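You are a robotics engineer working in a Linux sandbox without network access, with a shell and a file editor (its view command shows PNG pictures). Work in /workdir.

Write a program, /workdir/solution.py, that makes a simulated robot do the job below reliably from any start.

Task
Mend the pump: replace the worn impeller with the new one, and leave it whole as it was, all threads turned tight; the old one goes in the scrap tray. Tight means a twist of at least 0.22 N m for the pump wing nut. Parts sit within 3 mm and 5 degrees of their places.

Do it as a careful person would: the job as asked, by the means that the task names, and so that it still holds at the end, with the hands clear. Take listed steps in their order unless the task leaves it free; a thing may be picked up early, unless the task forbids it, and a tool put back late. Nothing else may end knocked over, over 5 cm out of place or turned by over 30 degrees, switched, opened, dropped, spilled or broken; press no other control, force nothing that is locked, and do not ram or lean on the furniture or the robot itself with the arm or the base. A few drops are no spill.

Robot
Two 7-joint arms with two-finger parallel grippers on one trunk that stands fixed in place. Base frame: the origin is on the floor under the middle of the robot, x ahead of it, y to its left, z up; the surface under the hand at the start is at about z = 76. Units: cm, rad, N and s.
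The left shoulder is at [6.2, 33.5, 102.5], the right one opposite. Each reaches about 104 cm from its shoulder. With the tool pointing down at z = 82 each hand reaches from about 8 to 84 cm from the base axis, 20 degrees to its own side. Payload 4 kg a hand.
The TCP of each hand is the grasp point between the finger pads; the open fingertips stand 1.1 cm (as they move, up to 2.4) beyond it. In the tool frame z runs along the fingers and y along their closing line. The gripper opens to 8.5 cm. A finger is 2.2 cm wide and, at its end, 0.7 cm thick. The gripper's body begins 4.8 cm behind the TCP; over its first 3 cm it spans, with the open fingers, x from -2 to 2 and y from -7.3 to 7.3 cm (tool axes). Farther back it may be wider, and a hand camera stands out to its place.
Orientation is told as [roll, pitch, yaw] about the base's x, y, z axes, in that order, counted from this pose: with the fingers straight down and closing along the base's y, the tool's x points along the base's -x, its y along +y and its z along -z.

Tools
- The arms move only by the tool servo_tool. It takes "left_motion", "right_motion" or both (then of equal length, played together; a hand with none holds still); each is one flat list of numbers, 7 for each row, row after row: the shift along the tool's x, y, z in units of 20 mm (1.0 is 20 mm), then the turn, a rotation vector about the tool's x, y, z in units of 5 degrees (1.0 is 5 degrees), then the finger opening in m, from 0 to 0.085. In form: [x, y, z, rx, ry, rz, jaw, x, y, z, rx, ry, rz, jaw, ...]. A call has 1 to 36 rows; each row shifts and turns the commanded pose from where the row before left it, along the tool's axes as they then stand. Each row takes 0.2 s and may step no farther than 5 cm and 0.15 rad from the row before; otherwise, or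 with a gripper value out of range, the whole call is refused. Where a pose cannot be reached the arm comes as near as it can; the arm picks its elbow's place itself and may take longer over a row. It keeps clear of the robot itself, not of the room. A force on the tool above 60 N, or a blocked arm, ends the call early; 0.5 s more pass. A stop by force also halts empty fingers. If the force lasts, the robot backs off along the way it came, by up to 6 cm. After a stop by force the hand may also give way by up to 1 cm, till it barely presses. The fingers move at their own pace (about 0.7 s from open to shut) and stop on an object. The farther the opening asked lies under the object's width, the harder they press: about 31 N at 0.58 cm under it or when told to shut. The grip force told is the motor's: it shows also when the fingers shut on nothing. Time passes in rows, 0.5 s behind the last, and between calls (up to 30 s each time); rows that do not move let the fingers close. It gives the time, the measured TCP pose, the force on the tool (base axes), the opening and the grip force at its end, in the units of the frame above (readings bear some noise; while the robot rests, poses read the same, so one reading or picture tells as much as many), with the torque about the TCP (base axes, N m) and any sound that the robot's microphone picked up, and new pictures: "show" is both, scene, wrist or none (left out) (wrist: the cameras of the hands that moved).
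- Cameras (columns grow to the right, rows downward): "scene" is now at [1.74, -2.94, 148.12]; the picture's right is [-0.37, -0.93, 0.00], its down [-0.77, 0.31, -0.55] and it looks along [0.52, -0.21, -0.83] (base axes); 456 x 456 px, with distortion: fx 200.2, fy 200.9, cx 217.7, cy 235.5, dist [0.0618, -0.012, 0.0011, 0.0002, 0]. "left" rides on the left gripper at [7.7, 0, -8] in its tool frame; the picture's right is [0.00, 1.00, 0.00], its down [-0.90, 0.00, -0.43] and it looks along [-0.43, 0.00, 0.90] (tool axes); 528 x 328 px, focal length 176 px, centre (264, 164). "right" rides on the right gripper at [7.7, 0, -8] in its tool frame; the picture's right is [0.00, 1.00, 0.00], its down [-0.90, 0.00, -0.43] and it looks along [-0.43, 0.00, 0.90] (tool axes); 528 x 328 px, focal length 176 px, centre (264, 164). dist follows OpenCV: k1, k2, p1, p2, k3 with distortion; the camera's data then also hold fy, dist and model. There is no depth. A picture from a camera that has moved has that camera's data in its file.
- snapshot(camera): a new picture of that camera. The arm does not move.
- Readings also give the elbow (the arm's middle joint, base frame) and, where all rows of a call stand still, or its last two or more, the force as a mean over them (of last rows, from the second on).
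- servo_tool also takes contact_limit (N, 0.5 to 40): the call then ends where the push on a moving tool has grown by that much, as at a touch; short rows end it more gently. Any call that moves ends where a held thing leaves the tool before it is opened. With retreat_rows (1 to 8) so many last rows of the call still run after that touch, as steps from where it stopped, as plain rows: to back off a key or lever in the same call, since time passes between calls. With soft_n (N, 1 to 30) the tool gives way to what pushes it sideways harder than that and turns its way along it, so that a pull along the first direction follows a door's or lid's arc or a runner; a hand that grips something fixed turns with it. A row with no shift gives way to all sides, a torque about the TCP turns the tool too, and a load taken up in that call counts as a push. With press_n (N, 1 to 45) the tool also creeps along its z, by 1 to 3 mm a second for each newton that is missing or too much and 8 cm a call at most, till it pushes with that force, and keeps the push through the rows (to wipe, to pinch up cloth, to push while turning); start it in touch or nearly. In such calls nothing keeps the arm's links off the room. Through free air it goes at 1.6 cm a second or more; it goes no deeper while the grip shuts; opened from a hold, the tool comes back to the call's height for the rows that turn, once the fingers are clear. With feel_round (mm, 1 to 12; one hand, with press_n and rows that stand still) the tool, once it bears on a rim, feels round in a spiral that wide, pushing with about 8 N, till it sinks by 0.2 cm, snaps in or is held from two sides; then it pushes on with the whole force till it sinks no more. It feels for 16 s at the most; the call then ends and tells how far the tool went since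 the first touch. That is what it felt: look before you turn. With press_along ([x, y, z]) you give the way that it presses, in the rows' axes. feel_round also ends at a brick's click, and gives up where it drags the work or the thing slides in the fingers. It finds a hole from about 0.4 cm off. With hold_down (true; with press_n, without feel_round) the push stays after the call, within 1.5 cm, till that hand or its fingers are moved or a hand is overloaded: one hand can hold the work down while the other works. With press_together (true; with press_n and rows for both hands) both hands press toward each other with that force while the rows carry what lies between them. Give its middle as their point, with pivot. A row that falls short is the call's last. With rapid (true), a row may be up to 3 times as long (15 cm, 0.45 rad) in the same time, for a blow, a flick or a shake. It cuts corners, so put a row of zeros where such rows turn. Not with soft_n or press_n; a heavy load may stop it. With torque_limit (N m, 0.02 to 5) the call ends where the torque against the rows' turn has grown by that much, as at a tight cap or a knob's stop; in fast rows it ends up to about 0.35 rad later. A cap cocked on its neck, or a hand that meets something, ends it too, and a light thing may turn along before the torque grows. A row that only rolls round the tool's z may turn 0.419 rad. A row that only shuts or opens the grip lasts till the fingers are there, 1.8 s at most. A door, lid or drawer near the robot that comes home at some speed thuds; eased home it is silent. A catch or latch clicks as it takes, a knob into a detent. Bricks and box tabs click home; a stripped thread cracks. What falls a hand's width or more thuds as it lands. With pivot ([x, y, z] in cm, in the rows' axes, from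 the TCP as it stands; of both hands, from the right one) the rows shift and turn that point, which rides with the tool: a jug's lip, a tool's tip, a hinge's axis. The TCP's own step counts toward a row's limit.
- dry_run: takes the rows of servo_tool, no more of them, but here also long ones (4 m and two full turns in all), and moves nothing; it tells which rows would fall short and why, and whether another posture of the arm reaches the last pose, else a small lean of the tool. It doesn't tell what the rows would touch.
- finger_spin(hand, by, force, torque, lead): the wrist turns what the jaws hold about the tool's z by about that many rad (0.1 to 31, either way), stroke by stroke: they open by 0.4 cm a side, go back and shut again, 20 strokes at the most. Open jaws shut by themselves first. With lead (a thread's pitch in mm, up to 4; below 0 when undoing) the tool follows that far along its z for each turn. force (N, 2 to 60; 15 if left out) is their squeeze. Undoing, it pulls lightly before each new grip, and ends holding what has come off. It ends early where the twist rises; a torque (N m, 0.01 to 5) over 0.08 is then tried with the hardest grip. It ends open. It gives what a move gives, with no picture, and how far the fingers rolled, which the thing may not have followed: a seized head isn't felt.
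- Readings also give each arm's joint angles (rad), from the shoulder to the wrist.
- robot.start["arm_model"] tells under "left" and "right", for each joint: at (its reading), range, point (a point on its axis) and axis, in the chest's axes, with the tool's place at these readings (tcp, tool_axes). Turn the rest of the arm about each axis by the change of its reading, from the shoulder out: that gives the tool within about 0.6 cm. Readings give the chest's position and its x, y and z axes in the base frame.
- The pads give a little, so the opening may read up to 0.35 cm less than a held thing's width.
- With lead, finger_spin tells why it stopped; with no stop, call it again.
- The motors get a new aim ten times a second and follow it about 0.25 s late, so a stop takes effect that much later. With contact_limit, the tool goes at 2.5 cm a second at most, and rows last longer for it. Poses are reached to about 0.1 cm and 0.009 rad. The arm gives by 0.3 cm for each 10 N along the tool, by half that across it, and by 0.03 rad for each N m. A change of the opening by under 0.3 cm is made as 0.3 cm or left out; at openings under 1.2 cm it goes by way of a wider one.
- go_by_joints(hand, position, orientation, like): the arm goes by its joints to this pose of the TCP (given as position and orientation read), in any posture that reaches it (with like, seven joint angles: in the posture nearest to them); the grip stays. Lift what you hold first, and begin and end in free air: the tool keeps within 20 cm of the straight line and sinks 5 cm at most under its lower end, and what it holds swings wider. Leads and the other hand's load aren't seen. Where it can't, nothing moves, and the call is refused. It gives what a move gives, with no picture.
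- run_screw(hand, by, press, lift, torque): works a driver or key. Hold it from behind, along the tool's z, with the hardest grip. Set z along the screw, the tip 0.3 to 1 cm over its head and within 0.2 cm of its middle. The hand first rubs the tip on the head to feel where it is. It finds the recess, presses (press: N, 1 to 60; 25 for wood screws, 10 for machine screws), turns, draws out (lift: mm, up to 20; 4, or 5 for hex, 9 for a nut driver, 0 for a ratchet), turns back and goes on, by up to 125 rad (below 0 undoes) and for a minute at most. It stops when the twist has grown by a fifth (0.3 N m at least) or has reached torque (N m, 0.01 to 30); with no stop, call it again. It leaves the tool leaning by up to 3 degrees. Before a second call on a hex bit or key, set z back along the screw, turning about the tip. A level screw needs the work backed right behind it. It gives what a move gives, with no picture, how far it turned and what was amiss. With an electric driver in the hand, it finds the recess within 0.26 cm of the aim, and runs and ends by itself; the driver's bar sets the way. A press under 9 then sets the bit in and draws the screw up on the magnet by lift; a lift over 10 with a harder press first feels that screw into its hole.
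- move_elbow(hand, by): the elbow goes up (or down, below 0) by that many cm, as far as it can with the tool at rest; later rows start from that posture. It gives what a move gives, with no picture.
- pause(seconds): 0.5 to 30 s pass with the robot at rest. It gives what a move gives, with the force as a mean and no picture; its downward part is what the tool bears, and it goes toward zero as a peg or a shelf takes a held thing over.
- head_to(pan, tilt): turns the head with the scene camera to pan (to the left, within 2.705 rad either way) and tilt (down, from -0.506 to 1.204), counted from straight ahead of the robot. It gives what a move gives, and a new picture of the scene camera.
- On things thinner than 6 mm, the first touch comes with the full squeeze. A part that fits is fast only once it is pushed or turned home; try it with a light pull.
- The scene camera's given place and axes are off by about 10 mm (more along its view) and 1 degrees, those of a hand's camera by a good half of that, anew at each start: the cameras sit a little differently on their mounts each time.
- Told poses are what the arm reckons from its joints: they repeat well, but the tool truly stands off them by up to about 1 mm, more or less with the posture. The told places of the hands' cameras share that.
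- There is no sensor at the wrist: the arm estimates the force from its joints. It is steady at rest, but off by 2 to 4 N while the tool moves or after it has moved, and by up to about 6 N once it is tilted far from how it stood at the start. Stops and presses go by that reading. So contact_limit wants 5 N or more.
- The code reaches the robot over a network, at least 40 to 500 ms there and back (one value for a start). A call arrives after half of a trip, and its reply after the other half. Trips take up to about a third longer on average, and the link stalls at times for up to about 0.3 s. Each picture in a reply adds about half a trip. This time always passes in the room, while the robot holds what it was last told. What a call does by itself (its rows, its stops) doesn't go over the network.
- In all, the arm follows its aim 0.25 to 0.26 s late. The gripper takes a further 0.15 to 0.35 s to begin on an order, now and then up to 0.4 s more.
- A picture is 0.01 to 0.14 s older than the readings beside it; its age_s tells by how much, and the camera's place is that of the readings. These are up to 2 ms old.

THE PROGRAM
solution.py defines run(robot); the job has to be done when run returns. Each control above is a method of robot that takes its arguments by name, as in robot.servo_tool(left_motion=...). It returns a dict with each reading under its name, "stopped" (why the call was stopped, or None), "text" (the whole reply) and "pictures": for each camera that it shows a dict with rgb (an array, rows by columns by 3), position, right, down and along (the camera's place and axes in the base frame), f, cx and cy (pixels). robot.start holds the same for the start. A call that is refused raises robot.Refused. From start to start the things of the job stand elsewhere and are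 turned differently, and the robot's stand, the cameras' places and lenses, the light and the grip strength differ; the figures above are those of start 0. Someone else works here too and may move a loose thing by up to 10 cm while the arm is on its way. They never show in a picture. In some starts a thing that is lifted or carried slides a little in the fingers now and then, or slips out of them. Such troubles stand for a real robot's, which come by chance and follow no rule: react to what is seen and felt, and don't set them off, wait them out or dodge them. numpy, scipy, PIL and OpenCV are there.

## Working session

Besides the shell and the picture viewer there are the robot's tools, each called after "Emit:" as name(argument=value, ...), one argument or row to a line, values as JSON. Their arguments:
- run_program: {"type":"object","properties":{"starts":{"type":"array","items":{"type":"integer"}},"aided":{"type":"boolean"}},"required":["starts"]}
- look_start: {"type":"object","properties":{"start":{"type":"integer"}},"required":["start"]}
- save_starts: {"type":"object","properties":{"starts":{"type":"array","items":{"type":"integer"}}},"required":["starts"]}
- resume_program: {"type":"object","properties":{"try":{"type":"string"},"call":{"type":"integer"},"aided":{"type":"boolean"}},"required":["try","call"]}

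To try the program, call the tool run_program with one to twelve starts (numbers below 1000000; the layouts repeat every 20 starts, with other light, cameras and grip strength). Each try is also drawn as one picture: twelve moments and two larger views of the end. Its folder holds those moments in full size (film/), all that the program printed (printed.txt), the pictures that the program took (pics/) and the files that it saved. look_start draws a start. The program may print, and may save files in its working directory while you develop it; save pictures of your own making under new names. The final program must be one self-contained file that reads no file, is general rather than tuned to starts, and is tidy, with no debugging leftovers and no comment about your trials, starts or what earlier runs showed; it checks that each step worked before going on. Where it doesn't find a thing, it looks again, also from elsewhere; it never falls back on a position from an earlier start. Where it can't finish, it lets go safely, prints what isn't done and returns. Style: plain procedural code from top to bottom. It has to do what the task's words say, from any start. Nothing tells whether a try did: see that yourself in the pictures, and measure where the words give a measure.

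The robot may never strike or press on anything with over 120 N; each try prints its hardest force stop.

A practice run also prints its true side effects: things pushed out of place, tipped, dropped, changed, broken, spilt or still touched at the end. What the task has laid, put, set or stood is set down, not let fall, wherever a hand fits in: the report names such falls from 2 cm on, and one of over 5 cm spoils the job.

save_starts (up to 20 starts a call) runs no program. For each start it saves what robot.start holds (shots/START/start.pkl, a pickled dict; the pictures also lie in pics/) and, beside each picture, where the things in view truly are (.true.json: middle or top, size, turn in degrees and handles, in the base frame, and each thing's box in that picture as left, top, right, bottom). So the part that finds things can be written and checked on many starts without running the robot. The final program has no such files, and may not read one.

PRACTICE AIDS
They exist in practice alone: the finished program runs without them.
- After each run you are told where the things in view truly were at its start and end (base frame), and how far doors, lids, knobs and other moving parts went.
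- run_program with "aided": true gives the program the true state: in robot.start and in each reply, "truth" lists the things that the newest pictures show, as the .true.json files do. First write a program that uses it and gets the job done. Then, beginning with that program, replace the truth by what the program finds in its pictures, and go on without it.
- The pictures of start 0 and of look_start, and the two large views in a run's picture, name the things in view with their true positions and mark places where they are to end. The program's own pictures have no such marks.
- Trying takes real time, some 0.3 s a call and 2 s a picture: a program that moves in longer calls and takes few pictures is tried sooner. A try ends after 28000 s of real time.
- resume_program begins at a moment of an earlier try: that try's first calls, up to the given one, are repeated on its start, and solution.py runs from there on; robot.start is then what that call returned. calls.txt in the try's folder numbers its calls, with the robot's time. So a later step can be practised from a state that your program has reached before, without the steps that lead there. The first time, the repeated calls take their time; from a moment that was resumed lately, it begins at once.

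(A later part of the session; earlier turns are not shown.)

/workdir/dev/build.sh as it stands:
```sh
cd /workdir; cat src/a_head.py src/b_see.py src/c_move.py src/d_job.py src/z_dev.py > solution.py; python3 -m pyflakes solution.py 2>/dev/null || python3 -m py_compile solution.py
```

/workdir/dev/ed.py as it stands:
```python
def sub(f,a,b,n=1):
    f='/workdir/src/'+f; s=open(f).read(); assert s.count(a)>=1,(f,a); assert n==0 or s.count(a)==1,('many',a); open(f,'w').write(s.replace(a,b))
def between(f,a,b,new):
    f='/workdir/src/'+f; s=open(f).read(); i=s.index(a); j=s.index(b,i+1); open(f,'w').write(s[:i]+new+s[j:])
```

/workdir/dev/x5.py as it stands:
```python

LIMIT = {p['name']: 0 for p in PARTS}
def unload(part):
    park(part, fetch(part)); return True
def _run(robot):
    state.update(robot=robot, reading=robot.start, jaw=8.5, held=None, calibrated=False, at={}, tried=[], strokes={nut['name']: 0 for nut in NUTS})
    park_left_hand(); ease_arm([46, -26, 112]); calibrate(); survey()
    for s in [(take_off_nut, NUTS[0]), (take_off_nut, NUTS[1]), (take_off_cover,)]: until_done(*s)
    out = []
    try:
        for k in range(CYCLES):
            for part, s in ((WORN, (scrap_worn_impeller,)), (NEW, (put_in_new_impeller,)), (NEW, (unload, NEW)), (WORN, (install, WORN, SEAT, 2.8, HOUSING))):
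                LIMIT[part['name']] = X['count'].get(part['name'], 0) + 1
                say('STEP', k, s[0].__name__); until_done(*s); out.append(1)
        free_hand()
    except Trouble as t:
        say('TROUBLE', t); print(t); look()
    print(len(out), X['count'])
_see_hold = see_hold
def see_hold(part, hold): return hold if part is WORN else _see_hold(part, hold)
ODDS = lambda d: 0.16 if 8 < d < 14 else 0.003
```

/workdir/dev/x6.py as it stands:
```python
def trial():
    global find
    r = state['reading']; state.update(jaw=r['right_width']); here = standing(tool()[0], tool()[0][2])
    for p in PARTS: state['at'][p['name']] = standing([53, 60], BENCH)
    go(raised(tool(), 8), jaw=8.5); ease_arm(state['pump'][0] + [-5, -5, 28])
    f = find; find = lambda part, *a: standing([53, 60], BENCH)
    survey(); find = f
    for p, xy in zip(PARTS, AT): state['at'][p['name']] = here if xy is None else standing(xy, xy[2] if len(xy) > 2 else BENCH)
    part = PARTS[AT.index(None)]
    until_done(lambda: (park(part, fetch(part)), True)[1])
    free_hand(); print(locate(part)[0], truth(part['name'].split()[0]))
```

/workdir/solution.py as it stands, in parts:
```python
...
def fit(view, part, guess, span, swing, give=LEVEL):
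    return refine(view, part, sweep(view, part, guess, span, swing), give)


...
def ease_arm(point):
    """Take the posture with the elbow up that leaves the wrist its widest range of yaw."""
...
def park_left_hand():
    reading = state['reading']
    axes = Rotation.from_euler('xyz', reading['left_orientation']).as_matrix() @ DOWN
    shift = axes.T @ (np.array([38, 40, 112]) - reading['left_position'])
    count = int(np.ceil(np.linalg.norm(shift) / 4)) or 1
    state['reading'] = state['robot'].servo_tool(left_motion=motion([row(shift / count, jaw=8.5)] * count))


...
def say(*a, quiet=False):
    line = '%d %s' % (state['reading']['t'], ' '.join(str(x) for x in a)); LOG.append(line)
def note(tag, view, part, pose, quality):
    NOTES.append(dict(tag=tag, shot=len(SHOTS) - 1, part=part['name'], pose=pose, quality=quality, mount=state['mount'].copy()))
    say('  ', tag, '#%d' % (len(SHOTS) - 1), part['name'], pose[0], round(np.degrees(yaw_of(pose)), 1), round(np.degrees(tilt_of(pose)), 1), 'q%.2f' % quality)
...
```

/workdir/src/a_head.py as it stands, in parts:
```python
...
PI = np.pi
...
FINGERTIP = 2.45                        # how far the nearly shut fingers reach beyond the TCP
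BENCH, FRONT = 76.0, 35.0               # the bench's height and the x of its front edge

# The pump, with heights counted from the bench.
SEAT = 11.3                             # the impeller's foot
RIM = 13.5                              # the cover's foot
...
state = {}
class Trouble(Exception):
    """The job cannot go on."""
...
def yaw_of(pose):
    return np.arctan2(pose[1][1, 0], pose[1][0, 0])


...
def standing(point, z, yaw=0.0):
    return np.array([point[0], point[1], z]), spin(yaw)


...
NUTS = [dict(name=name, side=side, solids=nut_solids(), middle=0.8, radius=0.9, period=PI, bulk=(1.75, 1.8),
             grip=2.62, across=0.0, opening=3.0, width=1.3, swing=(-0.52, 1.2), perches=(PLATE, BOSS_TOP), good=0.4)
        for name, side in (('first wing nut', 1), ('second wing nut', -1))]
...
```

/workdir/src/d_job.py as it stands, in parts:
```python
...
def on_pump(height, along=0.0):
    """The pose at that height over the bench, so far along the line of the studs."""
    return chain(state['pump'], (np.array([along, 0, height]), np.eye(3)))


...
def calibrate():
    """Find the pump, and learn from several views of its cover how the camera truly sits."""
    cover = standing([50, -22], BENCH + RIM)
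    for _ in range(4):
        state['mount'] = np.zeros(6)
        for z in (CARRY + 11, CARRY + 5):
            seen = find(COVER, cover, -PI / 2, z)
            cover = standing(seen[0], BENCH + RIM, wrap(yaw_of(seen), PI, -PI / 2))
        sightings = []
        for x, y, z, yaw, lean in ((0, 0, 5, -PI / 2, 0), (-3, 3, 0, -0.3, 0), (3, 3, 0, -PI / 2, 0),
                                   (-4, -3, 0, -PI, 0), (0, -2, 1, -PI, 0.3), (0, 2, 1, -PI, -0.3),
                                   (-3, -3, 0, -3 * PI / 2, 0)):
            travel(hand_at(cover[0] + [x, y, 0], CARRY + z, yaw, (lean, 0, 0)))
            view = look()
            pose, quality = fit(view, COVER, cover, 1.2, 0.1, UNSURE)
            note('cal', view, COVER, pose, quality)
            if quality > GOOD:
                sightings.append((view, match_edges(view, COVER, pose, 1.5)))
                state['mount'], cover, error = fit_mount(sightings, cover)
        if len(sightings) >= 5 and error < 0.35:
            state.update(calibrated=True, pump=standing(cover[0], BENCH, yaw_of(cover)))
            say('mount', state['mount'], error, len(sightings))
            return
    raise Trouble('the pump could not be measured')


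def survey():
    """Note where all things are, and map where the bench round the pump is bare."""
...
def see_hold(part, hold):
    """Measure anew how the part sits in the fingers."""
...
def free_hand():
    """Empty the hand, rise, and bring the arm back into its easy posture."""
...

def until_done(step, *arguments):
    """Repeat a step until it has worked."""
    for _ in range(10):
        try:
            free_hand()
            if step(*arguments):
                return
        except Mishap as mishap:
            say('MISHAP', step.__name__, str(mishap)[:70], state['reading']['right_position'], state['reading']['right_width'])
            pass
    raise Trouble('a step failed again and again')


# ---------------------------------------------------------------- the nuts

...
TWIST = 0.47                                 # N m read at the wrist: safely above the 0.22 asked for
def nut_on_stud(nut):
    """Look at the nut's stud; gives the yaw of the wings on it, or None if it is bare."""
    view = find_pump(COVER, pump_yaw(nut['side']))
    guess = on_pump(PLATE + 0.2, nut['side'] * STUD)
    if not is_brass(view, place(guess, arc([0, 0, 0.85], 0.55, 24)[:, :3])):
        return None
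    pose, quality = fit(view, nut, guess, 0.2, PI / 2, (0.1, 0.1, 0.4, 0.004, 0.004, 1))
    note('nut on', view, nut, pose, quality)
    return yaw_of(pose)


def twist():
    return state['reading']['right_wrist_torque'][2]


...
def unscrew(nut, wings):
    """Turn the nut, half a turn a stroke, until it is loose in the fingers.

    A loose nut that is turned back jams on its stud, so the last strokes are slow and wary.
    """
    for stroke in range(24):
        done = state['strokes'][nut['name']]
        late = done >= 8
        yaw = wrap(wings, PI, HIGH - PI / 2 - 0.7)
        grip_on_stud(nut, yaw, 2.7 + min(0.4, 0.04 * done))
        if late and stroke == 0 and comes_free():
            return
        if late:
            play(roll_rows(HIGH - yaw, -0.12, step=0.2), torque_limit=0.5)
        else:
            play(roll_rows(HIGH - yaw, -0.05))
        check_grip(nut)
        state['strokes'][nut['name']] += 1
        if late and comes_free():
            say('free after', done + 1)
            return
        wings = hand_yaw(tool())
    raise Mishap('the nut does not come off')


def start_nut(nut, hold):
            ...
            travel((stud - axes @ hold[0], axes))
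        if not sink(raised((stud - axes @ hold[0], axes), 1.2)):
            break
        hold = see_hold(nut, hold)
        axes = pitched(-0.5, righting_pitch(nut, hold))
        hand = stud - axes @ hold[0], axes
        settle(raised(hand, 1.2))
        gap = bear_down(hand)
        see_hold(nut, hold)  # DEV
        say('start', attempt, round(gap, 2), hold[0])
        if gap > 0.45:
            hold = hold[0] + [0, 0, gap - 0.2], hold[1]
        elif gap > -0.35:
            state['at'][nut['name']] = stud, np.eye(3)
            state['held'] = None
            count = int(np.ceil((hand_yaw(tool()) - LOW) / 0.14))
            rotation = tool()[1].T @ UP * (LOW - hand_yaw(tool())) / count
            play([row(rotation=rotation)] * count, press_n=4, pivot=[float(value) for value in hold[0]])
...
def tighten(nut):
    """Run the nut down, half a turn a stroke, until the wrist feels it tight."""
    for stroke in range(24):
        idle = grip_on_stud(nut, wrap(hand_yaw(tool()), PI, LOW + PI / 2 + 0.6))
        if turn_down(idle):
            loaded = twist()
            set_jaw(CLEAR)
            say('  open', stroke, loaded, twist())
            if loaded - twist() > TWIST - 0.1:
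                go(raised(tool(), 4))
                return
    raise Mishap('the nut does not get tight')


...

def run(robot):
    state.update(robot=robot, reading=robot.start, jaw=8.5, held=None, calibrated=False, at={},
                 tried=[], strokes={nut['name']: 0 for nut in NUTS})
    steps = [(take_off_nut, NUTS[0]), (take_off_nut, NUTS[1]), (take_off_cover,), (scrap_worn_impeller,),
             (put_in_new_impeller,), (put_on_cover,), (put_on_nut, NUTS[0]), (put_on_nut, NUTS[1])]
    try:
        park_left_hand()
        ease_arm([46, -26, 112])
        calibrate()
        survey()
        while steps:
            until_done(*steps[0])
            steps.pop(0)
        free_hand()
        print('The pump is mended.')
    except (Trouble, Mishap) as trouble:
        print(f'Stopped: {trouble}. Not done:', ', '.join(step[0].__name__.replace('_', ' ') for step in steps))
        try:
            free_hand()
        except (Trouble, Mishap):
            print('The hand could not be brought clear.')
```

```bash
cd /workdir; python3 - <<'EOF'
exec(open('/workdir/dev/ed.py').read())
f='d_job.py'
between(f,'def until_done','# ---------------------------------------------------------------- the nuts','''def title(step):
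    return ' '.join([step[0].__name__.replace('_', ' ')] + [f"({part['name']})" for part in step[1:]])


def until_done(step):
    """Repeat a step, given as a function and its arguments, until it has worked."""
    for _ in range(10):
        try:
            free_hand()
            if step[0](*step[1:]):
                return
        except (Mishap, state['robot'].Refused) as mishap:
            print(f"Once more, {title(step)}: {str(mishap).split(';')[0]}.")
            say('MISHAP', step[0].__name__, str(mishap)[:70], state['reading']['right_position'], state['reading']['right_width'])
    raise Trouble('a step failed again and again')


''')
sub(f,'''    cover = standing([50, -22], BENCH + RIM)
''','''    cover = on_pump(RIM)
''')
sub(f,'''    pose, quality = fit(view, nut, guess, 0.2, PI / 2, (0.1, 0.1, 0.4, 0.004, 0.004, 1))
    note('nut on', view, nut, pose, quality)
    return yaw_of(pose)
''','''    return yaw_of(fit(view, nut, guess, 0.2, PI / 2, (0.1, 0.1, 0.4, 0.004, 0.004, 1))[0])
''')
sub(f,'''    for stroke in range(24):
        idle = grip_on_stud''','''    for _ in range(24):
        idle = grip_on_stud''')
sub(f,'''            say('  open', stroke, loaded, twist())
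            if loaded - twist() > TWIST - 0.1:
''','''            say('  open', loaded, twist())
            if loaded - twist() > TWIST - 0.1:
                print(f"The {nut['name']} bore a twist of {loaded - twist():.2f} N m.")
''')
sub(f,"        see_hold(nut, hold)  # DEV\n","")
s=open('/workdir/src/d_job.py').read(); i=s.index('def run(robot):')
open('/workdir/src/d_job.py','w').write(s[:i]+'''def run(robot):
    state.update(robot=robot, reading=robot.start, jaw=8.5, held=None, tried=[], at={}, calibrated=False,
                 pump=standing(FIRST_LOOK, BENCH), strokes={nut['name']: 0 for nut in NUTS})
    steps = [(take_off_nut, NUTS[0]), (take_off_nut, NUTS[1]), (take_off_cover,), (scrap_worn_impeller,),
             (put_in_new_impeller,), (put_on_cover,), (put_on_nut, NUTS[0]), (put_on_nut, NUTS[1])]
    failures = (Trouble, Mishap, robot.Refused)
    try:
        park_left_hand()
        ease_arm([46, -26, 112])
        calibrate()
        survey()
        while steps:
            until_done(steps[0])
            steps.pop(0)
        print('The pump is mended.')
    except failures as trouble:
        print(f'Stopped: {trouble}. Not done:', ', '.join(map(title, steps)))
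    try:
        free_hand()
    except failures as trouble:
        print(f'The hand could not be brought clear: {trouble}.')
''')
sub('a_head.py','''BENCH, FRONT = 76.0, 35.0               # the bench's height and the x of its front edge
''','''BENCH, FRONT = 76.0, 35.0               # the bench's height and the x of its front edge
FIRST_LOOK = (50.0, -22.0)              # where the search for the pump begins: ahead of the right arm
''')
EOF
sed -i 's/until_done(lambda: (park(part, fetch(part)), True)\[1\])/until_done((lambda: (park(part, fetch(part)), True)[1],))/' dev/x6.py; sed -i 's/until_done(\*s)/until_done(s)/g' dev/x5.py
cat > dev/final.sh <<'EOF'
# builds the final solution.py (no dev lines)
cd /workdir; for f in a_head b_see c_move d_job; do grep -vE '^\s*(say|note)\(' src/$f.py | sed -e :a -e '/^\n*$/{$d;N;ba' -e '}'; [ $f = d_job ] || printf '\n\n'; done > solution.py
python3 -m py_compile solution.py; python3 dev/lint.py
EOF
cat > dev/lint.py <<'EOF'
import ast,re,builtins
s=open('/workdir/solution.py').read(); t=ast.parse(s)
top=set()
for n in t.body:
    if isinstance(n,(ast.FunctionDef,ast.ClassDef)): top.add(n.name)
    elif isinstance(n,ast.Assign): top|={x.id for k in n.targets for x in ast.walk(k) if isinstance(x,ast.Name)}
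    elif isinstance(n,(ast.Import,ast.ImportFrom)): top|={a.asname or a.name for a in n.names}
loads={x.id for x in ast.walk(t) if isinstance(x,ast.Name) and isinstance(x.ctx,ast.Load)}
print('unused top:',top-loads-{'run'})
for f in t.body:
    if isinstance(f,ast.FunctionDef):
        st={x.id for x in ast.walk(f) if isinstance(x,ast.Name) and isinstance(x.ctx,ast.Store)}|{a.arg for x in ast.walk(f) if isinstance(x,ast.arguments) for a in x.args+x.kwonlyargs+[y for y in (x.vararg,x.kwarg) if y]}|{x.name for x in ast.walk(f) if isinstance(x,(ast.FunctionDef,ast.ExceptHandler)) and x is not f and x.name}
        ld={x.id for x in ast.walk(f) if isinstance(x,ast.Name) and isinstance(x.ctx,ast.Load)}
        if st-ld-{'_'}: print(f.name,'unused',st-ld-{'_'})
        if ld-st-top-set(dir(builtins)): print(f.name,'UNDEFINED',ld-st-top-set(dir(builtins)))
        if st&top: print(f.name,'shadows',st&top)
print('long lines:',[i+1 for i,l in enumerate(s.split('\n')) if len(l)>120], 'lines',s.count('\n'))
EOF
bash dev/final.sh; grep -nE '\b(say|note)\(|DEV|truth|pickle|open\(' solution.py; sed -n '/^# edges, underside/,/^def is_nut/p' solution.py
```

```text
unused top: set()
view_of shadows {'tool'}
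roll_rows shadows {'sink'}
play shadows {'look'}
long lines: [] lines 1424
# edges, underside: its edge points when it is seen from above and from below; hull: what it can rest on;
# shade: mixes of red, green and blue, in the least of which the part stands out;
# middle and radius: its blob in a picture; period: its symmetry;
# bulk: the radius and height of what the hand must keep clear of;
# grip: the TCP's height over its foot; across: the hand's yaw on it;
# opening and width: the jaws before and after they shut on it;
# swing: the least and the greatest pitch of the hand when it turns the part over on the bench;
# slack: its play in yaw on the pump; perches: the heights at which it may lie on the pump;
# good: the share of its edges that has to agree with a picture, if not the usual one.
COVER = dict(name='cover', edges=np.r_[eared_disc(0.5), strainer_holes()], outline=eared_disc(0.5),
             underside=eared_disc(0.0, 0.5), hull=np.r_[eared_disc(0.0), arc([0, 0, 2.6], 2.7, 12)][:, :3],
             shade=[(-0.4, -0.3, -0.3)], middle=0.5, radius=6.2, period=PI, bulk=(2.75, 2.6),
             grip=3.1, across=PI / 2, opening=6.9, width=5.45, swing=(-0.6, 1.2), slack=0.15, perches=(RIM, STUD_TOP))
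HOUSING = dict(name='pump', edges=eared_disc(0.0), shade=[(-1.0, 0.5, 0.0)],
               middle=0.0, radius=6.2, period=PI)
NEW = dict(name='new impeller', edges=impeller_edges(arc([0, 0, 0.4], 3.61, 42, facing=0.0)),
           underside=np.r_[arc([0, 0, 0], 3.61, 42, facing=0.4), inward(arc([0, 0, 0], 0.45, 10))],
           hull=np.r_[arc([0, 0, 0], 3.6, 24), arc([0, 0, 1.5], 3.4, 24), arc([0, 0, 2.8], 1.1, 12)][:, :3],
           shade=[(-0.3, 0.3, 1.0)], middle=0.8, radius=3.6, period=PI / 3, bulk=(3.6, 2.5),
           grip=4.15, across=0.0, opening=3.6, width=2.2, swing=(-0.7, 1.35), slack=0.8, perches=(SEAT, RIM))
WORN = dict(NEW, name='worn impeller', edges=impeller_edges(inward(arc([0, 0, 0.3], 3.61, 42))),
            shade=[(1.4, 0.3, 0.0)], opening=4.2)
TRAY = dict(name='scrap tray', edges=tray_edges(), shade=[(1.0, -1.2, 0.2)],
            middle=1.5, radius=5.8, period=PI, bulk=(6.5, 2.2))
NUTS = [dict(name=name, side=side, solids=nut_solids(), middle=0.8, radius=0.9, period=PI, bulk=(1.75, 1.8),
             grip=2.62, across=0.0, opening=3.0, width=1.3, swing=(-0.52, 1.2), perches=(PLATE, BOSS_TOP), good=0.4)
        for name, side in (('first wing nut', 1), ('second wing nut', -1))]

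PARTS = (*NUTS, COVER, NEW, WORN, TRAY)

# The ways in which a nut can lie: upright, on its side and on its wing tips.
NUT_RESTS = [turn([tilt, 0, 0]) for tilt in (0.0, 2.06, PI)]

# The tilts from which on a part leans steeply and lies upside down, and a leaning cover's edges.
LEANING, UPTURNED = 0.6, 2.2
LEANING_EDGES = arc([0, 0, 0.5], 6.19, 72, facing=0.0)


def is_nut(part):
```

```bash
cd /workdir; ls; cat dev/final.sh; wc -l src/*.py solution.py; grep -n "def view_of" -A14 src/*.py; grep -n "def roll_rows" -A22 src/*.py; grep -n "def play" -A30 src/*.py
```

```text
__pycache__
dev
pics
runs
shots
solution.py
src
start0
# builds the final solution.py (no dev lines)
cd /workdir; for f in a_head b_see c_move d_job; do grep -vE '^\s*(say|note)\(' src/$f.py | sed -e :a -e '/^\n*$/{$d;N;ba' -e '}'; [ $f = d_job ] || printf '\n\n'; done > solution.py
python3 -m py_compile solution.py; python3 dev/lint.py
   209 src/a_head.py
   327 src/b_see.py
   183 src/c_move.py
   716 src/d_job.py
    32 src/z_dev.py
  1424 solution.py
  2891 total
src/b_see.py:8:def view_of(reading):
src/b_see.py-9-    """The hand camera's picture in a reply, with all that is needed to measure in it."""
src/b_see.py-10-    picture = reading['pictures']['right']
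src/b_see.py-11-    tool = tool_pose(reading)
src/b_see.py-12-    axes = Rotation.from_matrix(np.c_[picture['right'], picture['down'], picture['along']])
src/b_see.py-13-    return dict(rgb=picture['rgb'].astype(np.float32), tool=tool, jaw=reading['right_width'],
src/b_see.py-14-                camera=(tool[0] + tool[1] @ CAMERA, axes.as_matrix()), focus=picture['f'],
src/b_see.py-15-                centre=np.array([picture['cx'], picture['cy']]), held=state.get('held'))
src/b_see.py-16-
src/b_see.py-17-
src/b_see.py-18-def camera_pose(view, mount=None):
src/b_see.py-19-    mount = state['mount'] if mount is None else mount
src/b_see.py-20-    return chain(view['camera'], (mount[:3], turn(mount[3:])))
src/b_see.py-21-
src/b_see.py-22-
src/c_move.py:56:def roll_rows(angle, sink=0.0, jaw=None, step=0.4):
src/c_move.py-57-    """Rows that change the hand's yaw by angle, turning about the tool's axis."""
src/c_move.py-58-    count = int(np.ceil(abs(angle) / step)) or 1
src/c_move.py-59-    return [row((0, 0, sink / count), (0, 0, -angle / count), jaw)] * count
src/c_move.py-60-
src/c_move.py-61-
src/c_move.py-62-def motion(rows):
src/c_move.py-63-    return [float(value) for values in rows for value in values]
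src/c_move.py-64-
src/c_move.py-65-
src/c_move.py-66-def play(rows, look=False, **options):
src/c_move.py-67-    """Run rows on the right arm; tells whether a limit, or in a wary move the arm's reach, ended them."""
src/c_move.py-68-    for first in range(0, len(rows), 36):
src/c_move.py-69-        part = rows[first:first + 36]
src/c_move.py-70-        show = 'wrist' if look and first + 36 >= len(rows) else 'none'
src/c_move.py-71-        reading = state['robot'].servo_tool(right_motion=motion(part), show=show, **options)
src/c_move.py-72-        state.update(reading=reading, jaw=part[-1][6] * 100)
src/c_move.py-73-        stopped, short = reading['stopped'] or '', 'out of reach' in reading['text']
src/c_move.py-74-        if 'asked' in stopped or (short and not stopped and 'contact_limit' in options):
src/c_move.py-75-            return True
src/c_move.py-76-        if stopped or short:
src/c_move.py-77-            raise Mishap(stopped or 'a pose was out of reach')
src/c_move.py-78-    return False
src/c_move.py:66:def play(rows, look=False, **options):
src/c_move.py-67-    """Run rows on the right arm; tells whether a limit, or in a wary move the arm's reach, ended them."""
src/c_move.py-68-    for first in range(0, len(rows), 36):
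src/c_move.py-69-        part = rows[first:first + 36]
src/c_move.py-70-        show = 'wrist' if look and first + 36 >= len(rows) else 'none'
src/c_move.py-71-        reading = state['robot'].servo_tool(right_motion=motion(part), show=show, **options)
src/c_move.py-72-        state.update(reading=reading, jaw=part[-1][6] * 100)
src/c_move.py-73-        stopped, short = reading['stopped'] or '', 'out of reach' in reading['text']
src/c_move.py-74-        if 'asked' in stopped or (short and not stopped and 'contact_limit' in options):
src/c_move.py-75-            return True
src/c_move.py-76-        if stopped or short:
src/c_move.py-77-            raise Mishap(stopped or 'a pose was out of reach')
src/c_move.py-78-    return False
src/c_move.py-79-
src/c_move.py-80-
src/c_move.py-81-def go(*poses, step=4.0, jaw=None, **options):
src/c_move.py-82-    """Move through the poses, starting from where the tool is measured to be."""
src/c_move.py-83-    rows = []
src/c_move.py-84-    for start, end in zip((tool(),) + poses, poses):
src/c_move.py-85-        rows += rows_between(start, end, step, jaw)
src/c_move.py-86-    return play(rows, **options)
src/c_move.py-87-
src/c_move.py-88-
src/c_move.py-89-def above(pose):
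src/c_move.py-90-    """The pose clear of the pump over this one; near the wall's fittings the hand keeps its lean."""
src/c_move.py-91-    z = CARRY
src/c_move.py-92-    if state['held']:
src/c_move.py-93-        z = max(z, BENCH + BOSS_TOP + 0.5 - lowest(state['held'], chain((np.zeros(3), DOWN), state['hold'])))
src/c_move.py-94-    if pose[0][2] >= z:
src/c_move.py-95-        return pose
src/c_move.py-96-    if pose[0][0] > FAR + 1:
```

```bash
cd /workdir; bash dev/final.sh; sed -n 1,540p solution.py
```

```text
unused top: set()
view_of shadows {'tool'}
roll_rows shadows {'sink'}
play shadows {'look'}
long lines: [] lines 1424
"""Mend the pump with the right arm: take off the wing nuts and the cover, swap the impeller,
and close the pump again. Parts are found by fitting their edges to the hand camera's pictures.

Lengths are in cm and angles in rad. A pose is a pair (position, rotation matrix); a part's own
frame has its origin in the middle of its foot and z up.
"""
from contextlib import suppress

import cv2
import numpy as np
from scipy.ndimage import map_coordinates
from scipy.optimize import least_squares
from scipy.spatial.transform import Rotation

PI = np.pi
UP = np.array([0.0, 0.0, 1.0])
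DOWN = np.diag([-1.0, 1.0, -1.0])       # the tool's axes when it points down at yaw 0
CAMERA = np.array([7.68, 0.0, -8.0])    # the hand camera's told place in the tool frame
FINGERTIP = 2.45                        # how far the nearly shut fingers reach beyond the TCP
BENCH, FRONT = 76.0, 35.0               # the bench's height and the x of its front edge
FIRST_LOOK = (50.0, -22.0)              # where the search for the pump begins: ahead of the right arm

# The pump, with heights counted from the bench.
SEAT = 11.3                             # the impeller's foot
RIM = 13.5                              # the cover's foot
PLATE = 14.0                            # a tight nut's foot
STUD_TOP = 14.8
BOSS_TOP = 16.1                         # the top of the cover's strainer
STUD = 6.8                              # from the pump's axis to each stud

state = {}


class Trouble(Exception):
    """The job cannot go on."""


class Mishap(Exception):
    """A step went wrong and has to be begun again."""


# ---------------------------------------------------------------- geometry

def spin(angle):
    return Rotation.from_rotvec([0, 0, angle]).as_matrix()


def turn(vector):
    return Rotation.from_rotvec(vector).as_matrix()


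def wrap(angle, period, middle=0.0):
    """The angle, changed by whole periods to lie nearest to middle."""
    return middle + (angle - middle + period / 2) % period - period / 2


def yaw_of(pose):
    return np.arctan2(pose[1][1, 0], pose[1][0, 0])


def tilt_of(pose):
    return np.arccos(np.clip(pose[1][2, 2], -1, 1))


def apart(a, b):
    """The level distance between two points."""
    return np.hypot(a[0] - b[0], a[1] - b[1])


def standing(point, z, yaw=0.0):
    return np.array([point[0], point[1], z]), spin(yaw)


def chain(a, b):
    return a[0] + a[1] @ b[0], a[1] @ b[1]


def inverse(pose):
    return -pose[1].T @ pose[0], pose[1].T


def place(pose, points):
    return points @ pose[1].T + pose[0]


def raised(pose, by):
    return pose[0] + by * UP, pose[1]


# ---------------------------------------------------------------- the parts' shapes
# An edge point is [x, y, z, outward normal (3), z of the outline where its wall faces the
# camera]; the last is NaN where the outline is then of no use.

def arc(centre, radius, count, start=0.0, end=2 * PI, facing=None):
    angle = start + (np.arange(count) + 0.5) / count * (end - start)
    out = np.c_[np.cos(angle), np.sin(angle), 0 * angle]
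    return np.c_[centre + radius * out, out, np.full(count, centre[2] if facing is None else facing)]


def eared_disc(z, facing=np.nan):
    half = [arc([0, 0, z], 6.19, 30, 0.22, PI - 0.22, facing),
            arc([STUD, 0, z], 1.08, 18, -1.7, 1.7, facing)]
    half = np.concatenate(half)
    return np.concatenate([half, half * [-1, -1, 1, -1, -1, 1, 1]])


def strainer_holes():
    return np.concatenate([arc(spin(2 * PI * k / count) @ [radius, 0, 2.6], 0.17, 6)
                           for radius, count in ((0.8, 6), (1.7, 12)) for k in range(count)])


def inward(edges):
    return edges * [1, 1, 1, -1, -1, 1, 1]


def impeller_edges(disc):
    radius = np.linspace(1.5, 3.35, 9)
    edges = [arc([0, 0, 2.8], 1.11, 24), disc]
    for vane in range(6):
        angle = vane * PI / 3 - 0.572 + 0.375 * (radius - 2.3)
        out = np.c_[np.cos(angle), np.sin(angle), 0 * angle]
        across = np.cross(UP, out) - 0.375 * radius[:, None] * out
        across /= np.linalg.norm(across, axis=1)[:, None]
        for side in (across, -across):
            edges.append(np.c_[radius[:, None] * out + 1.5 * UP + 0.155 * side, side, 1.5 + 0 * radius])
    return np.concatenate(edges)


def tray_edges():
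    along = np.linspace(-0.8, 0.8, 14)
    half = ([[6.5 * a, 5.25, 2.2, 0, 1, 0, 0] for a in along]
            + [[6.5, 5.25 * a, 2.2, 1, 0, 0, 0] for a in along])
    return np.concatenate([half, np.array(half) * [-1, -1, 1, -1, -1, 1, 1]])


def nut_solids():
    """The corners of the nut's convex pieces: the hub and the two wings."""
    hub = np.concatenate([arc([0, 0, z], 0.68, 20)[:, :3] for z in (0, 0.85)])
    profile = [(0.5, 0.1), (1.35, 0.62), (1.72, 1.3), (1.56, 1.72), (1.22, 1.78), (0.5, 0.85)]
    wing = np.array([[x, y, z] for x, z in profile for y in (-0.18, 0.18)])
    return [hub, wing, wing * [-1, 1, 1]]


# edges, underside: its edge points when it is seen from above and from below; hull: what it can rest on;
# shade: mixes of red, green and blue, in the least of which the part stands out;
# middle and radius: its blob in a picture; period: its symmetry;
# bulk: the radius and height of what the hand must keep clear of;
# grip: the TCP's height over its foot; across: the hand's yaw on it;
# opening and width: the jaws before and after they shut on it;
# swing: the least and the greatest pitch of the hand when it turns the part over on the bench;
# slack: its play in yaw on the pump; perches: the heights at which it may lie on the pump;
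# good: the share of its edges that has to agree with a picture, if not the usual one.
COVER = dict(name='cover', edges=np.r_[eared_disc(0.5), strainer_holes()], outline=eared_disc(0.5),
             underside=eared_disc(0.0, 0.5), hull=np.r_[eared_disc(0.0), arc([0, 0, 2.6], 2.7, 12)][:, :3],
             shade=[(-0.4, -0.3, -0.3)], middle=0.5, radius=6.2, period=PI, bulk=(2.75, 2.6),
             grip=3.1, across=PI / 2, opening=6.9, width=5.45, swing=(-0.6, 1.2), slack=0.15, perches=(RIM, STUD_TOP))
HOUSING = dict(name='pump', edges=eared_disc(0.0), shade=[(-1.0, 0.5, 0.0)],
               middle=0.0, radius=6.2, period=PI)
NEW = dict(name='new impeller', edges=impeller_edges(arc([0, 0, 0.4], 3.61, 42, facing=0.0)),
           underside=np.r_[arc([0, 0, 0], 3.61, 42, facing=0.4), inward(arc([0, 0, 0], 0.45, 10))],
           hull=np.r_[arc([0, 0, 0], 3.6, 24), arc([0, 0, 1.5], 3.4, 24), arc([0, 0, 2.8], 1.1, 12)][:, :3],
           shade=[(-0.3, 0.3, 1.0)], middle=0.8, radius=3.6, period=PI / 3, bulk=(3.6, 2.5),
           grip=4.15, across=0.0, opening=3.6, width=2.2, swing=(-0.7, 1.35), slack=0.8, perches=(SEAT, RIM))
WORN = dict(NEW, name='worn impeller', edges=impeller_edges(inward(arc([0, 0, 0.3], 3.61, 42))),
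            shade=[(1.4, 0.3, 0.0)], opening=4.2)
TRAY = dict(name='scrap tray', edges=tray_edges(), shade=[(1.0, -1.2, 0.2)],
            middle=1.5, radius=5.8, period=PI, bulk=(6.5, 2.2))
NUTS = [dict(name=name, side=side, solids=nut_solids(), middle=0.8, radius=0.9, period=PI, bulk=(1.75, 1.8),
             grip=2.62, across=0.0, opening=3.0, width=1.3, swing=(-0.52, 1.2), perches=(PLATE, BOSS_TOP), good=0.4)
        for name, side in (('first wing nut', 1), ('second wing nut', -1))]

PARTS = (*NUTS, COVER, NEW, WORN, TRAY)

# The ways in which a nut can lie: upright, on its side and on its wing tips.
NUT_RESTS = [turn([tilt, 0, 0]) for tilt in (0.0, 2.06, PI)]

# The tilts from which on a part leans steeply and lies upside down, and a leaning cover's edges.
LEANING, UPTURNED = 0.6, 2.2
LEANING_EDGES = arc([0, 0, 0.5], 6.19, 72, facing=0.0)


def is_nut(part):
    return 'side' in part


def is_impeller(part):
    return 'impeller' in part['name']


def is_upturned(part, pose):
    return 'underside' in part and tilt_of(pose) > UPTURNED


def middle_of(part, pose):
    return place(pose, part['middle'] * UP)


def lowest(part, pose):
    """The height of the part's lowest point."""
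    points = np.concatenate(part['solids']) if is_nut(part) else part.get('hull', np.zeros((1, 3)))
    return place(pose, points)[:, 2].min()


def lying(part, point, level, axes):
    """The pose with these axes in which the part rests on that level, its middle over the point."""
    pose = point - axes @ (part['middle'] * UP), axes
    return raised(pose, level - lowest(part, pose))


# ---------------------------------------------------------------- seeing

def tool_pose(reading):
    angles = Rotation.from_euler('xyz', reading['right_orientation'])
    return np.array(reading['right_position'], float), angles.as_matrix() @ DOWN


def view_of(reading):
    """The hand camera's picture in a reply, with all that is needed to measure in it."""
    picture = reading['pictures']['right']
    tool = tool_pose(reading)
    axes = Rotation.from_matrix(np.c_[picture['right'], picture['down'], picture['along']])
    return dict(rgb=picture['rgb'].astype(np.float32), tool=tool, jaw=reading['right_width'],
                camera=(tool[0] + tool[1] @ CAMERA, axes.as_matrix()), focus=picture['f'],
                centre=np.array([picture['cx'], picture['cy']]), held=state.get('held'))


def camera_pose(view, mount=None):
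    mount = state['mount'] if mount is None else mount
    return chain(view['camera'], (mount[:3], turn(mount[3:])))


def project(view, points, mount=None):
    position, axes = camera_pose(view, mount)
    seen = (points - position) @ axes
    return seen[..., :2] / np.maximum(seen[..., 2:], 0.5) * view['focus'] + view['centre']


def pixel_size(view, point):
    return np.linalg.norm(camera_pose(view)[0] - point) / view['focus']


def sample(image, pixels):
    return map_coordinates(image, [pixels[..., 1], pixels[..., 0]], order=1, mode='nearest')


def yellowness(rgb):
    red, green, blue = rgb[..., 0], rgb[..., 1], rgb[..., 2]
    return 200 * (green - blue - np.maximum(0, red - 2 * green)) / (green + blue + 14)


def rustiness(rgb):
    """Above zero for a dark brown that is less yellow than the bench, even where that is in shadow."""
    red, green = rgb[..., 0], rgb[..., 1]
    signs = [2 * (state['wood'] - 11 - yellowness(rgb)), 95 - green,
             200 * (red - 1.08 * green) / (green + 7), 200 * (1.8 * green - red) / (green + 7)]
    return np.clip(np.min(signs, axis=0), -25, 25)


def shaded(view, part, blur, plain=True):
    """A grey picture in which the part is brighter than what lies round it; unless plain, with its relief."""
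    rgb = cv2.GaussianBlur(view['rgb'], (0, 0), blur)
    if is_nut(part):
        return np.maximum(yellowness(rgb), 0.7 * state['wood'])
    if part is WORN and plain:
        return rustiness(rgb)
    return (rgb @ np.float32(part['shade']).T).min(axis=-1)


def is_brass(view, points):
    """Whether the picture is clearly yellower at these points than the bench is."""
    return np.median(sample(shaded(view, NUTS[0], 0.5), project(view, points))) > 1.35 * state['wood']


def has_colour(view, part, middle):
    """Tell the impellers apart round this point: the new one is light grey, the worn one dark brown."""
    if not is_impeller(part):
        return True
    pixels = project(view, np.r_[arc(middle, 1.7, 12), arc(middle, 2.5, 18)][:, :3])
    rgb = np.median([sample(view['rgb'][..., k], pixels) for k in range(3)], axis=1)
    if part is WORN:
        return rustiness(rgb) > 0
    return rgb[1] > 50 and 0.85 < rgb[0] / rgb[1] < 1.22 and rustiness(rgb) < 5


def in_sight(view, points):
    """Which points lie in the picture and are not hidden by the fingers or by what they hold."""
    pixels = project(view, points)
    seen = np.all((pixels > 3) & (pixels < np.array(view['rgb'].shape[1::-1]) - 4), axis=-1)
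    eye = place(inverse(view['tool']), camera_pose(view)[0])
    ray = place(inverse(view['tool']), points) - eye
    for x in np.linspace(-1.2, 1.2, 5):
        share = (x - eye[0]) / np.minimum(ray[..., 0], -1e-6)
        y, z = abs(eye[1] + share * ray[..., 1]), eye[2] + share * ray[..., 2]
        beside = y - view['jaw'] / 2
        finger = (beside > -0.12) & (beside < 2.5 - 0.55 * z) & (z < FINGERTIP + 0.12)
        seen &= ~((share < 1) & (finger | (z < -4)))
    if view['held']:
        depth = view['held']['grip']
        passing = eye + ray * ((depth - eye[2]) / np.maximum(ray[..., 2:], 1e-6))
        behind = np.hypot(passing[..., 0], passing[..., 1]) < view['held']['radius'] + 0.4
        seen &= ~(behind & (eye[2] + ray[..., 2] > depth + 1.5))
    return seen


def silhouette(view, solids, pose):
    """Points on the outline of convex pieces, and the outline's normals in the picture."""
    hulls, points, normals, owners = [], [], [], []
    for number, corners in enumerate(solids):
        pixels = project(view, place(pose, corners))
        order = cv2.convexHull(pixels.astype(np.float32), returnPoints=False)[:, 0]
        side = np.roll(pixels[order], -1, axis=0) - pixels[order]
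        out = np.c_[side[:, 1], -side[:, 0]] / (np.linalg.norm(side, axis=1)[:, None] + 1e-9)
        hulls.append((out, (out * pixels[order]).sum(1)))
        for a, b, normal in zip(corners[order], corners[np.roll(order, -1)], out):
            count = max(1, round(np.linalg.norm(b - a) / 0.16))
            points += [a + (b - a) * (k + 0.5) / count for k in range(count)]
            normals += [normal] * count
            owners += [number] * count
    points, normals, owners = np.array(points), np.array(normals), np.array(owners)
    pixels = project(view, place(pose, points))
    free = np.ones(len(points), bool)
    for number, (out, offset) in enumerate(hulls):
        free &= (owners == number) | ((pixels @ out.T - offset).max(1) > 0.5)
    return points[free], normals[free]


def contour(view, part, pose):
    """The part's edge points, in its own frame, and their outward normals in the picture."""
    if is_nut(part):
        return silhouette(view, part['solids'], pose)
    edges = part['edges']
    if is_upturned(part, pose):
        edges = part['underside']
    elif tilt_of(pose) > LEANING and 'outline' in part:
        edges = LEANING_EDGES
    eye = place(inverse(pose), camera_pose(view)[0])
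    points, out = edges[:, :3].copy(), edges[:, 3:6]
    facing = ((eye - points) * out).sum(1) > 0
    points[facing, 2] = edges[facing, 6]
    useful = np.isfinite(points[:, 2])
    points, out = points[useful], out[useful]
    pixels, along, outside = (project(view, place(pose, points + 0.01 * step))
                              for step in (0, np.cross(UP, out), out))
    normals = (along - pixels)[:, ::-1] * [1, -1]
    normals *= np.sign((normals * (outside - pixels)).sum(1))[:, None]
    return points, normals / (np.linalg.norm(normals, axis=1)[:, None] + 1e-9)


def match_edges(view, part, pose, reach):
    """For each edge point in sight, the edge in the picture within reach pixels of it.

    Gives the points, the pixels found, the normals, and whether each edge is a clear one.
    """
    points, normals = contour(view, part, pose)
    seen = in_sight(view, place(pose, points))
    points, normals = points[seen], normals[seen]
    pixels = project(view, place(pose, points))
    steps = np.arange(-reach - 1.5, reach + 1.51, 0.5)
    image = shaded(view, part, 0.6, is_upturned(part, pose))
    profile = sample(image, pixels[:, None] + steps[:, None] * normals[:, None])
    drop, steps = profile[:, :-2] - profile[:, 2:], steps[1:-1]
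    best = 1 + np.argmax((drop * np.exp(-0.5 * (steps / reach) ** 2))[:, 1:-1], axis=1)
    before, peak, after = (drop[np.arange(len(best)), best + k] for k in (-1, 0, 1))
    fine = np.clip(0.5 * (before - after) / np.minimum(before - 2 * peak + after, -1e-6), -1, 1)
    return points, pixels + (steps[best] + 0.5 * fine)[:, None] * normals, normals, peak > 2.5


def misfit(view, pose, matches, mount=None):
    points, pixels, normals, clear = matches
    return ((project(view, place(pose, points), mount) - pixels) * normals).sum(1)[clear]


def rough(part):
    """The part without its fine details, which mislead a fit that is still far off."""
    return dict(part, edges=part['outline']) if 'outline' in part else part


def refine(view, part, pose, give):
    """Fit the part's edges to the picture; gives the pose and the share of edges that agree.

    give tells how far the pose may be off: three shifts and three turns, in the tool's axes.
    """
    axes, give = view['tool'][1], np.array(give)

    def moved(change):
        return pose[0] + axes @ change[:3], turn(axes @ change[3:]) @ pose[1]

    change = np.zeros(6)
    for reach in (5, 3, 2, 1.5, 1.5):
        matches = match_edges(view, rough(part) if reach > 2 else part, moved(change), reach)
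        if matches[3].sum() < 16:
            return pose, 0.0
        for _ in range(4):
            errors = misfit(view, moved(change), matches)
            slope = np.array([misfit(view, moved(change + 1e-4 * step), matches) - errors
                              for step in np.eye(6)]).T / 1e-4
            weighted = slope.T / (1 + (errors / (reach / 4)) ** 2)
            change -= np.linalg.solve(weighted @ slope + np.diag(give ** -2.0),
                                      weighted @ errors + change / give ** 2)
    pose = moved(change)
    matches = match_edges(view, part, pose, 2.5)
    by_colour = part is WORN and is_upturned(part, pose)
    tolerance = 1.9 if by_colour else max(0.8, 0.085 / pixel_size(view, pose[0]))
    agreeing = np.sum(abs(misfit(view, pose, matches)) < tolerance)
    return pose, agreeing / max(40, len(matches[0]), 0.5 * len(contour(view, part, pose)[0]))


def sweep(view, part, pose, span, swing):
    """The best of all poses up to span cm aside of this one and up to swing rad round from it."""
    pixel = pixel_size(view, pose[0])
    step = max(1.5 * pixel, span / 10)
    image = shaded(view, part, 0.6 * step / pixel, is_upturned(part, pose))
    slopes = [cv2.Sobel(image, -1, *order) * step / pixel / 8 for order in ((1, 0), (0, 1))]
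    line = step * np.arange(-np.ceil(span / step), np.ceil(span / step) + 1)
    shifts = np.array([[x, y, 0] for x in line for y in line])
    count = 2 * int(np.ceil(swing * max(part['radius'], 1.7) / step / 2)) + 1
    best = (-np.inf, pose)
    for angle in swing * (np.arange(count) * 2 + 1 - count) / count:
        turned = lying(part, middle_of(part, pose), lowest(part, pose), spin(angle) @ pose[1])
        points, normals = contour(view, rough(part), turned)
        points = place(turned, points) + shifts[:, None]
        pixels = project(view, points)
        drop = -sum(sample(slope, pixels) * normal for slope, normal in zip(slopes, normals.T))
        seen = in_sight(view, points)
        scores = (seen * drop / (abs(drop) + 8)).sum(1) / (seen.sum(1) + 0.2 * len(normals))
        if scores.max() > best[0]:
            best = scores.max(), (turned[0] + shifts[scores.argmax()], turned[1])
    return best[1]


def level_grid(centre, half, step):
    line = np.arange(-half, half + step / 2, step)
    return centre + np.stack(np.meshgrid(line, line, [0.0]), axis=-1)[:, :, 0]


def blobs(view, part, centre, span, count=6):
    """The points up to span cm from centre that look most like the part's middle, by size and colour."""
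    radius = part['radius']
    step = min(0.5, radius / 4)
    grid = level_grid(centre, span + 2 * radius, step)
    seen = in_sight(view, grid).astype(np.float32)
    image = sample(shaded(view, part, 0.7), project(view, grid)) * seen

    def mean(mask):
        mask = mask.astype(np.float32) / mask.sum()
        share = cv2.filter2D(seen, -1, mask)
        return np.where(share > 0.4, cv2.filter2D(image, -1, mask) / (share + 1e-6), np.nan)

    x, y = level_grid(np.zeros(3), 2 * radius, step).T[:2] / radius
    distance = np.hypot(x, y)
    ring = (distance > 1.15) & (distance < 1.15 + 1 / max(radius, 1.2))
    brightest = np.fmax.reduce([mean(ring & (side > 0.7 * distance)) for side in (x, y, -x, -y)])
    score = np.nan_to_num(mean(distance < 0.9) - (mean(ring) + brightest) / 2)
    score[np.linalg.norm(grid - centre, axis=-1) > span] = 0
    found = []
    while len(found) < count and score.max() > 10:
        found.append(grid.reshape(-1, 3)[score.argmax()])
        score[np.linalg.norm(grid - found[-1], axis=-1) < max(radius, 2)] = 0
    return found


# How far off a guess may be: for a part on level ground, before the camera is calibrated,
# for a part that may lie askew, and for a part or a nut in the fingers.
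LEVEL = (2, 2, 0.08, 0.004, 0.004, 1)
UNSURE = (2, 2, 2, 0.02, 0.02, 1)
ASKEW = (2, 2, 2, 0.2, 0.2, 1)
HELD = (0.5, 0.1, 0.3, 0.02, 0.06, 0.3)
HELD_NUT = (0.5, 0.01, 0.01, 0.01, 0.04, 0.1)
GOOD = 0.5                                   # the share of agreeing edges that tells a true fit


def fit(view, part, guess, span, swing, give=LEVEL):
    return refine(view, part, sweep(view, part, guess, span, swing), give)


def doubt_about(view, part, pose):
    """What speaks against a fit: its colour, an unlikely way to lie, or being the other nut."""
    middle, level = middle_of(part, pose), lowest(part, pose) - BENCH
    if not is_nut(part):
        return 0.1 * (tilt_of(pose) > UPTURNED) if has_colour(view, part, middle) else np.inf
    inside = np.concatenate([(corners + corners.mean(0)) / 2 for corners in part['solids']])
    on_boss = apart(middle, state['pump'][0]) < 2.8
    if not is_brass(view, place(pose, inside)) or on_boss != (level > PLATE + 1):
        return np.inf
    other, = (state['at'][nut['name']] for nut in NUTS if nut is not part)
    pixels = project(view, middle_of(part, other)) - project(view, middle)
    if np.linalg.norm(pixels) * pixel_size(view, middle) < 1.5:
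        return np.inf if other[0][2] > BENCH + RIM else 0.25
    return (0.4 if level > RIM else 0.15) * (tilt_of(pose) > 2.6)


def is_credible(part, pose, quality):
    """Whether the fit is good enough, and shows the part in a way in which it can lie."""
    if quality <= part.get('good', GOOD) or pose[0][0] < FRONT - 1:
        return False
    if is_nut(part) or tilt_of(pose) < LEANING:
        return True
    return ((part is COVER or tilt_of(pose) > UPTURNED) and state['calibrated'] and quality > 0.58
            and lowest(part, pose) > BENCH - 1 and apart(pose[0], state['pump'][0]) > 4)


def rests(part, guess):
    """The axes with which the part may lie on the guess's level."""
    if is_nut(part):
        return NUT_RESTS
    ways = [spin(yaw_of(guess))]
    if 'underside' in part and lowest(part, guess) < BENCH + 1:
        ways.append(turn([PI, 0, 0]))
    if is_impeller(part):
        ways += [turn(spin(k * PI / 3) @ [0.35, 0, 0]) for k in range(6)]
    return ways


def spot(view, part, guesses, span):
    """The part's pose up to span cm from a guessed one and on about the same level, or None."""
    gives = [LEVEL] if state['calibrated'] else [UNSURE]
    if state['calibrated'] and 'grip' in part and not is_nut(part):
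        gives.append(ASKEW)
    trials = [(guess, 0.8 if span else 2.0, 0.15) for guess in guesses]
    for guess in guesses if span else []:
        for point in blobs(view, part, middle_of(part, guess), span):
            for axes in rests(part, guess) if has_colour(view, part, point) else []:
                swing = part['period'] / 2 if abs(axes[2, 2]) > 0.9 else PI
                trials.append((lying(part, point, lowest(part, guess), axes), 0.4 + 0.4 * part['radius'], swing))
    best, merit = None, 0.0
    for start, shift, swing in trials:
        start = sweep(view, part, start, shift, swing)
        for give in gives:
            pose, quality = refine(view, part, start, give)
            doubt = doubt_about(view, part, pose) + 0.05 * (give is ASKEW)
            if is_credible(part, pose, quality) and quality - doubt > merit + 0.05:
                best, merit = pose, quality - doubt
        if merit > 0.8:
            break
    return best


# ---------------------------------------------------------------- moving
# The wrist serves hand yaws from about -5.4 to 0.2. Nuts are turned between LOW and HIGH.
```

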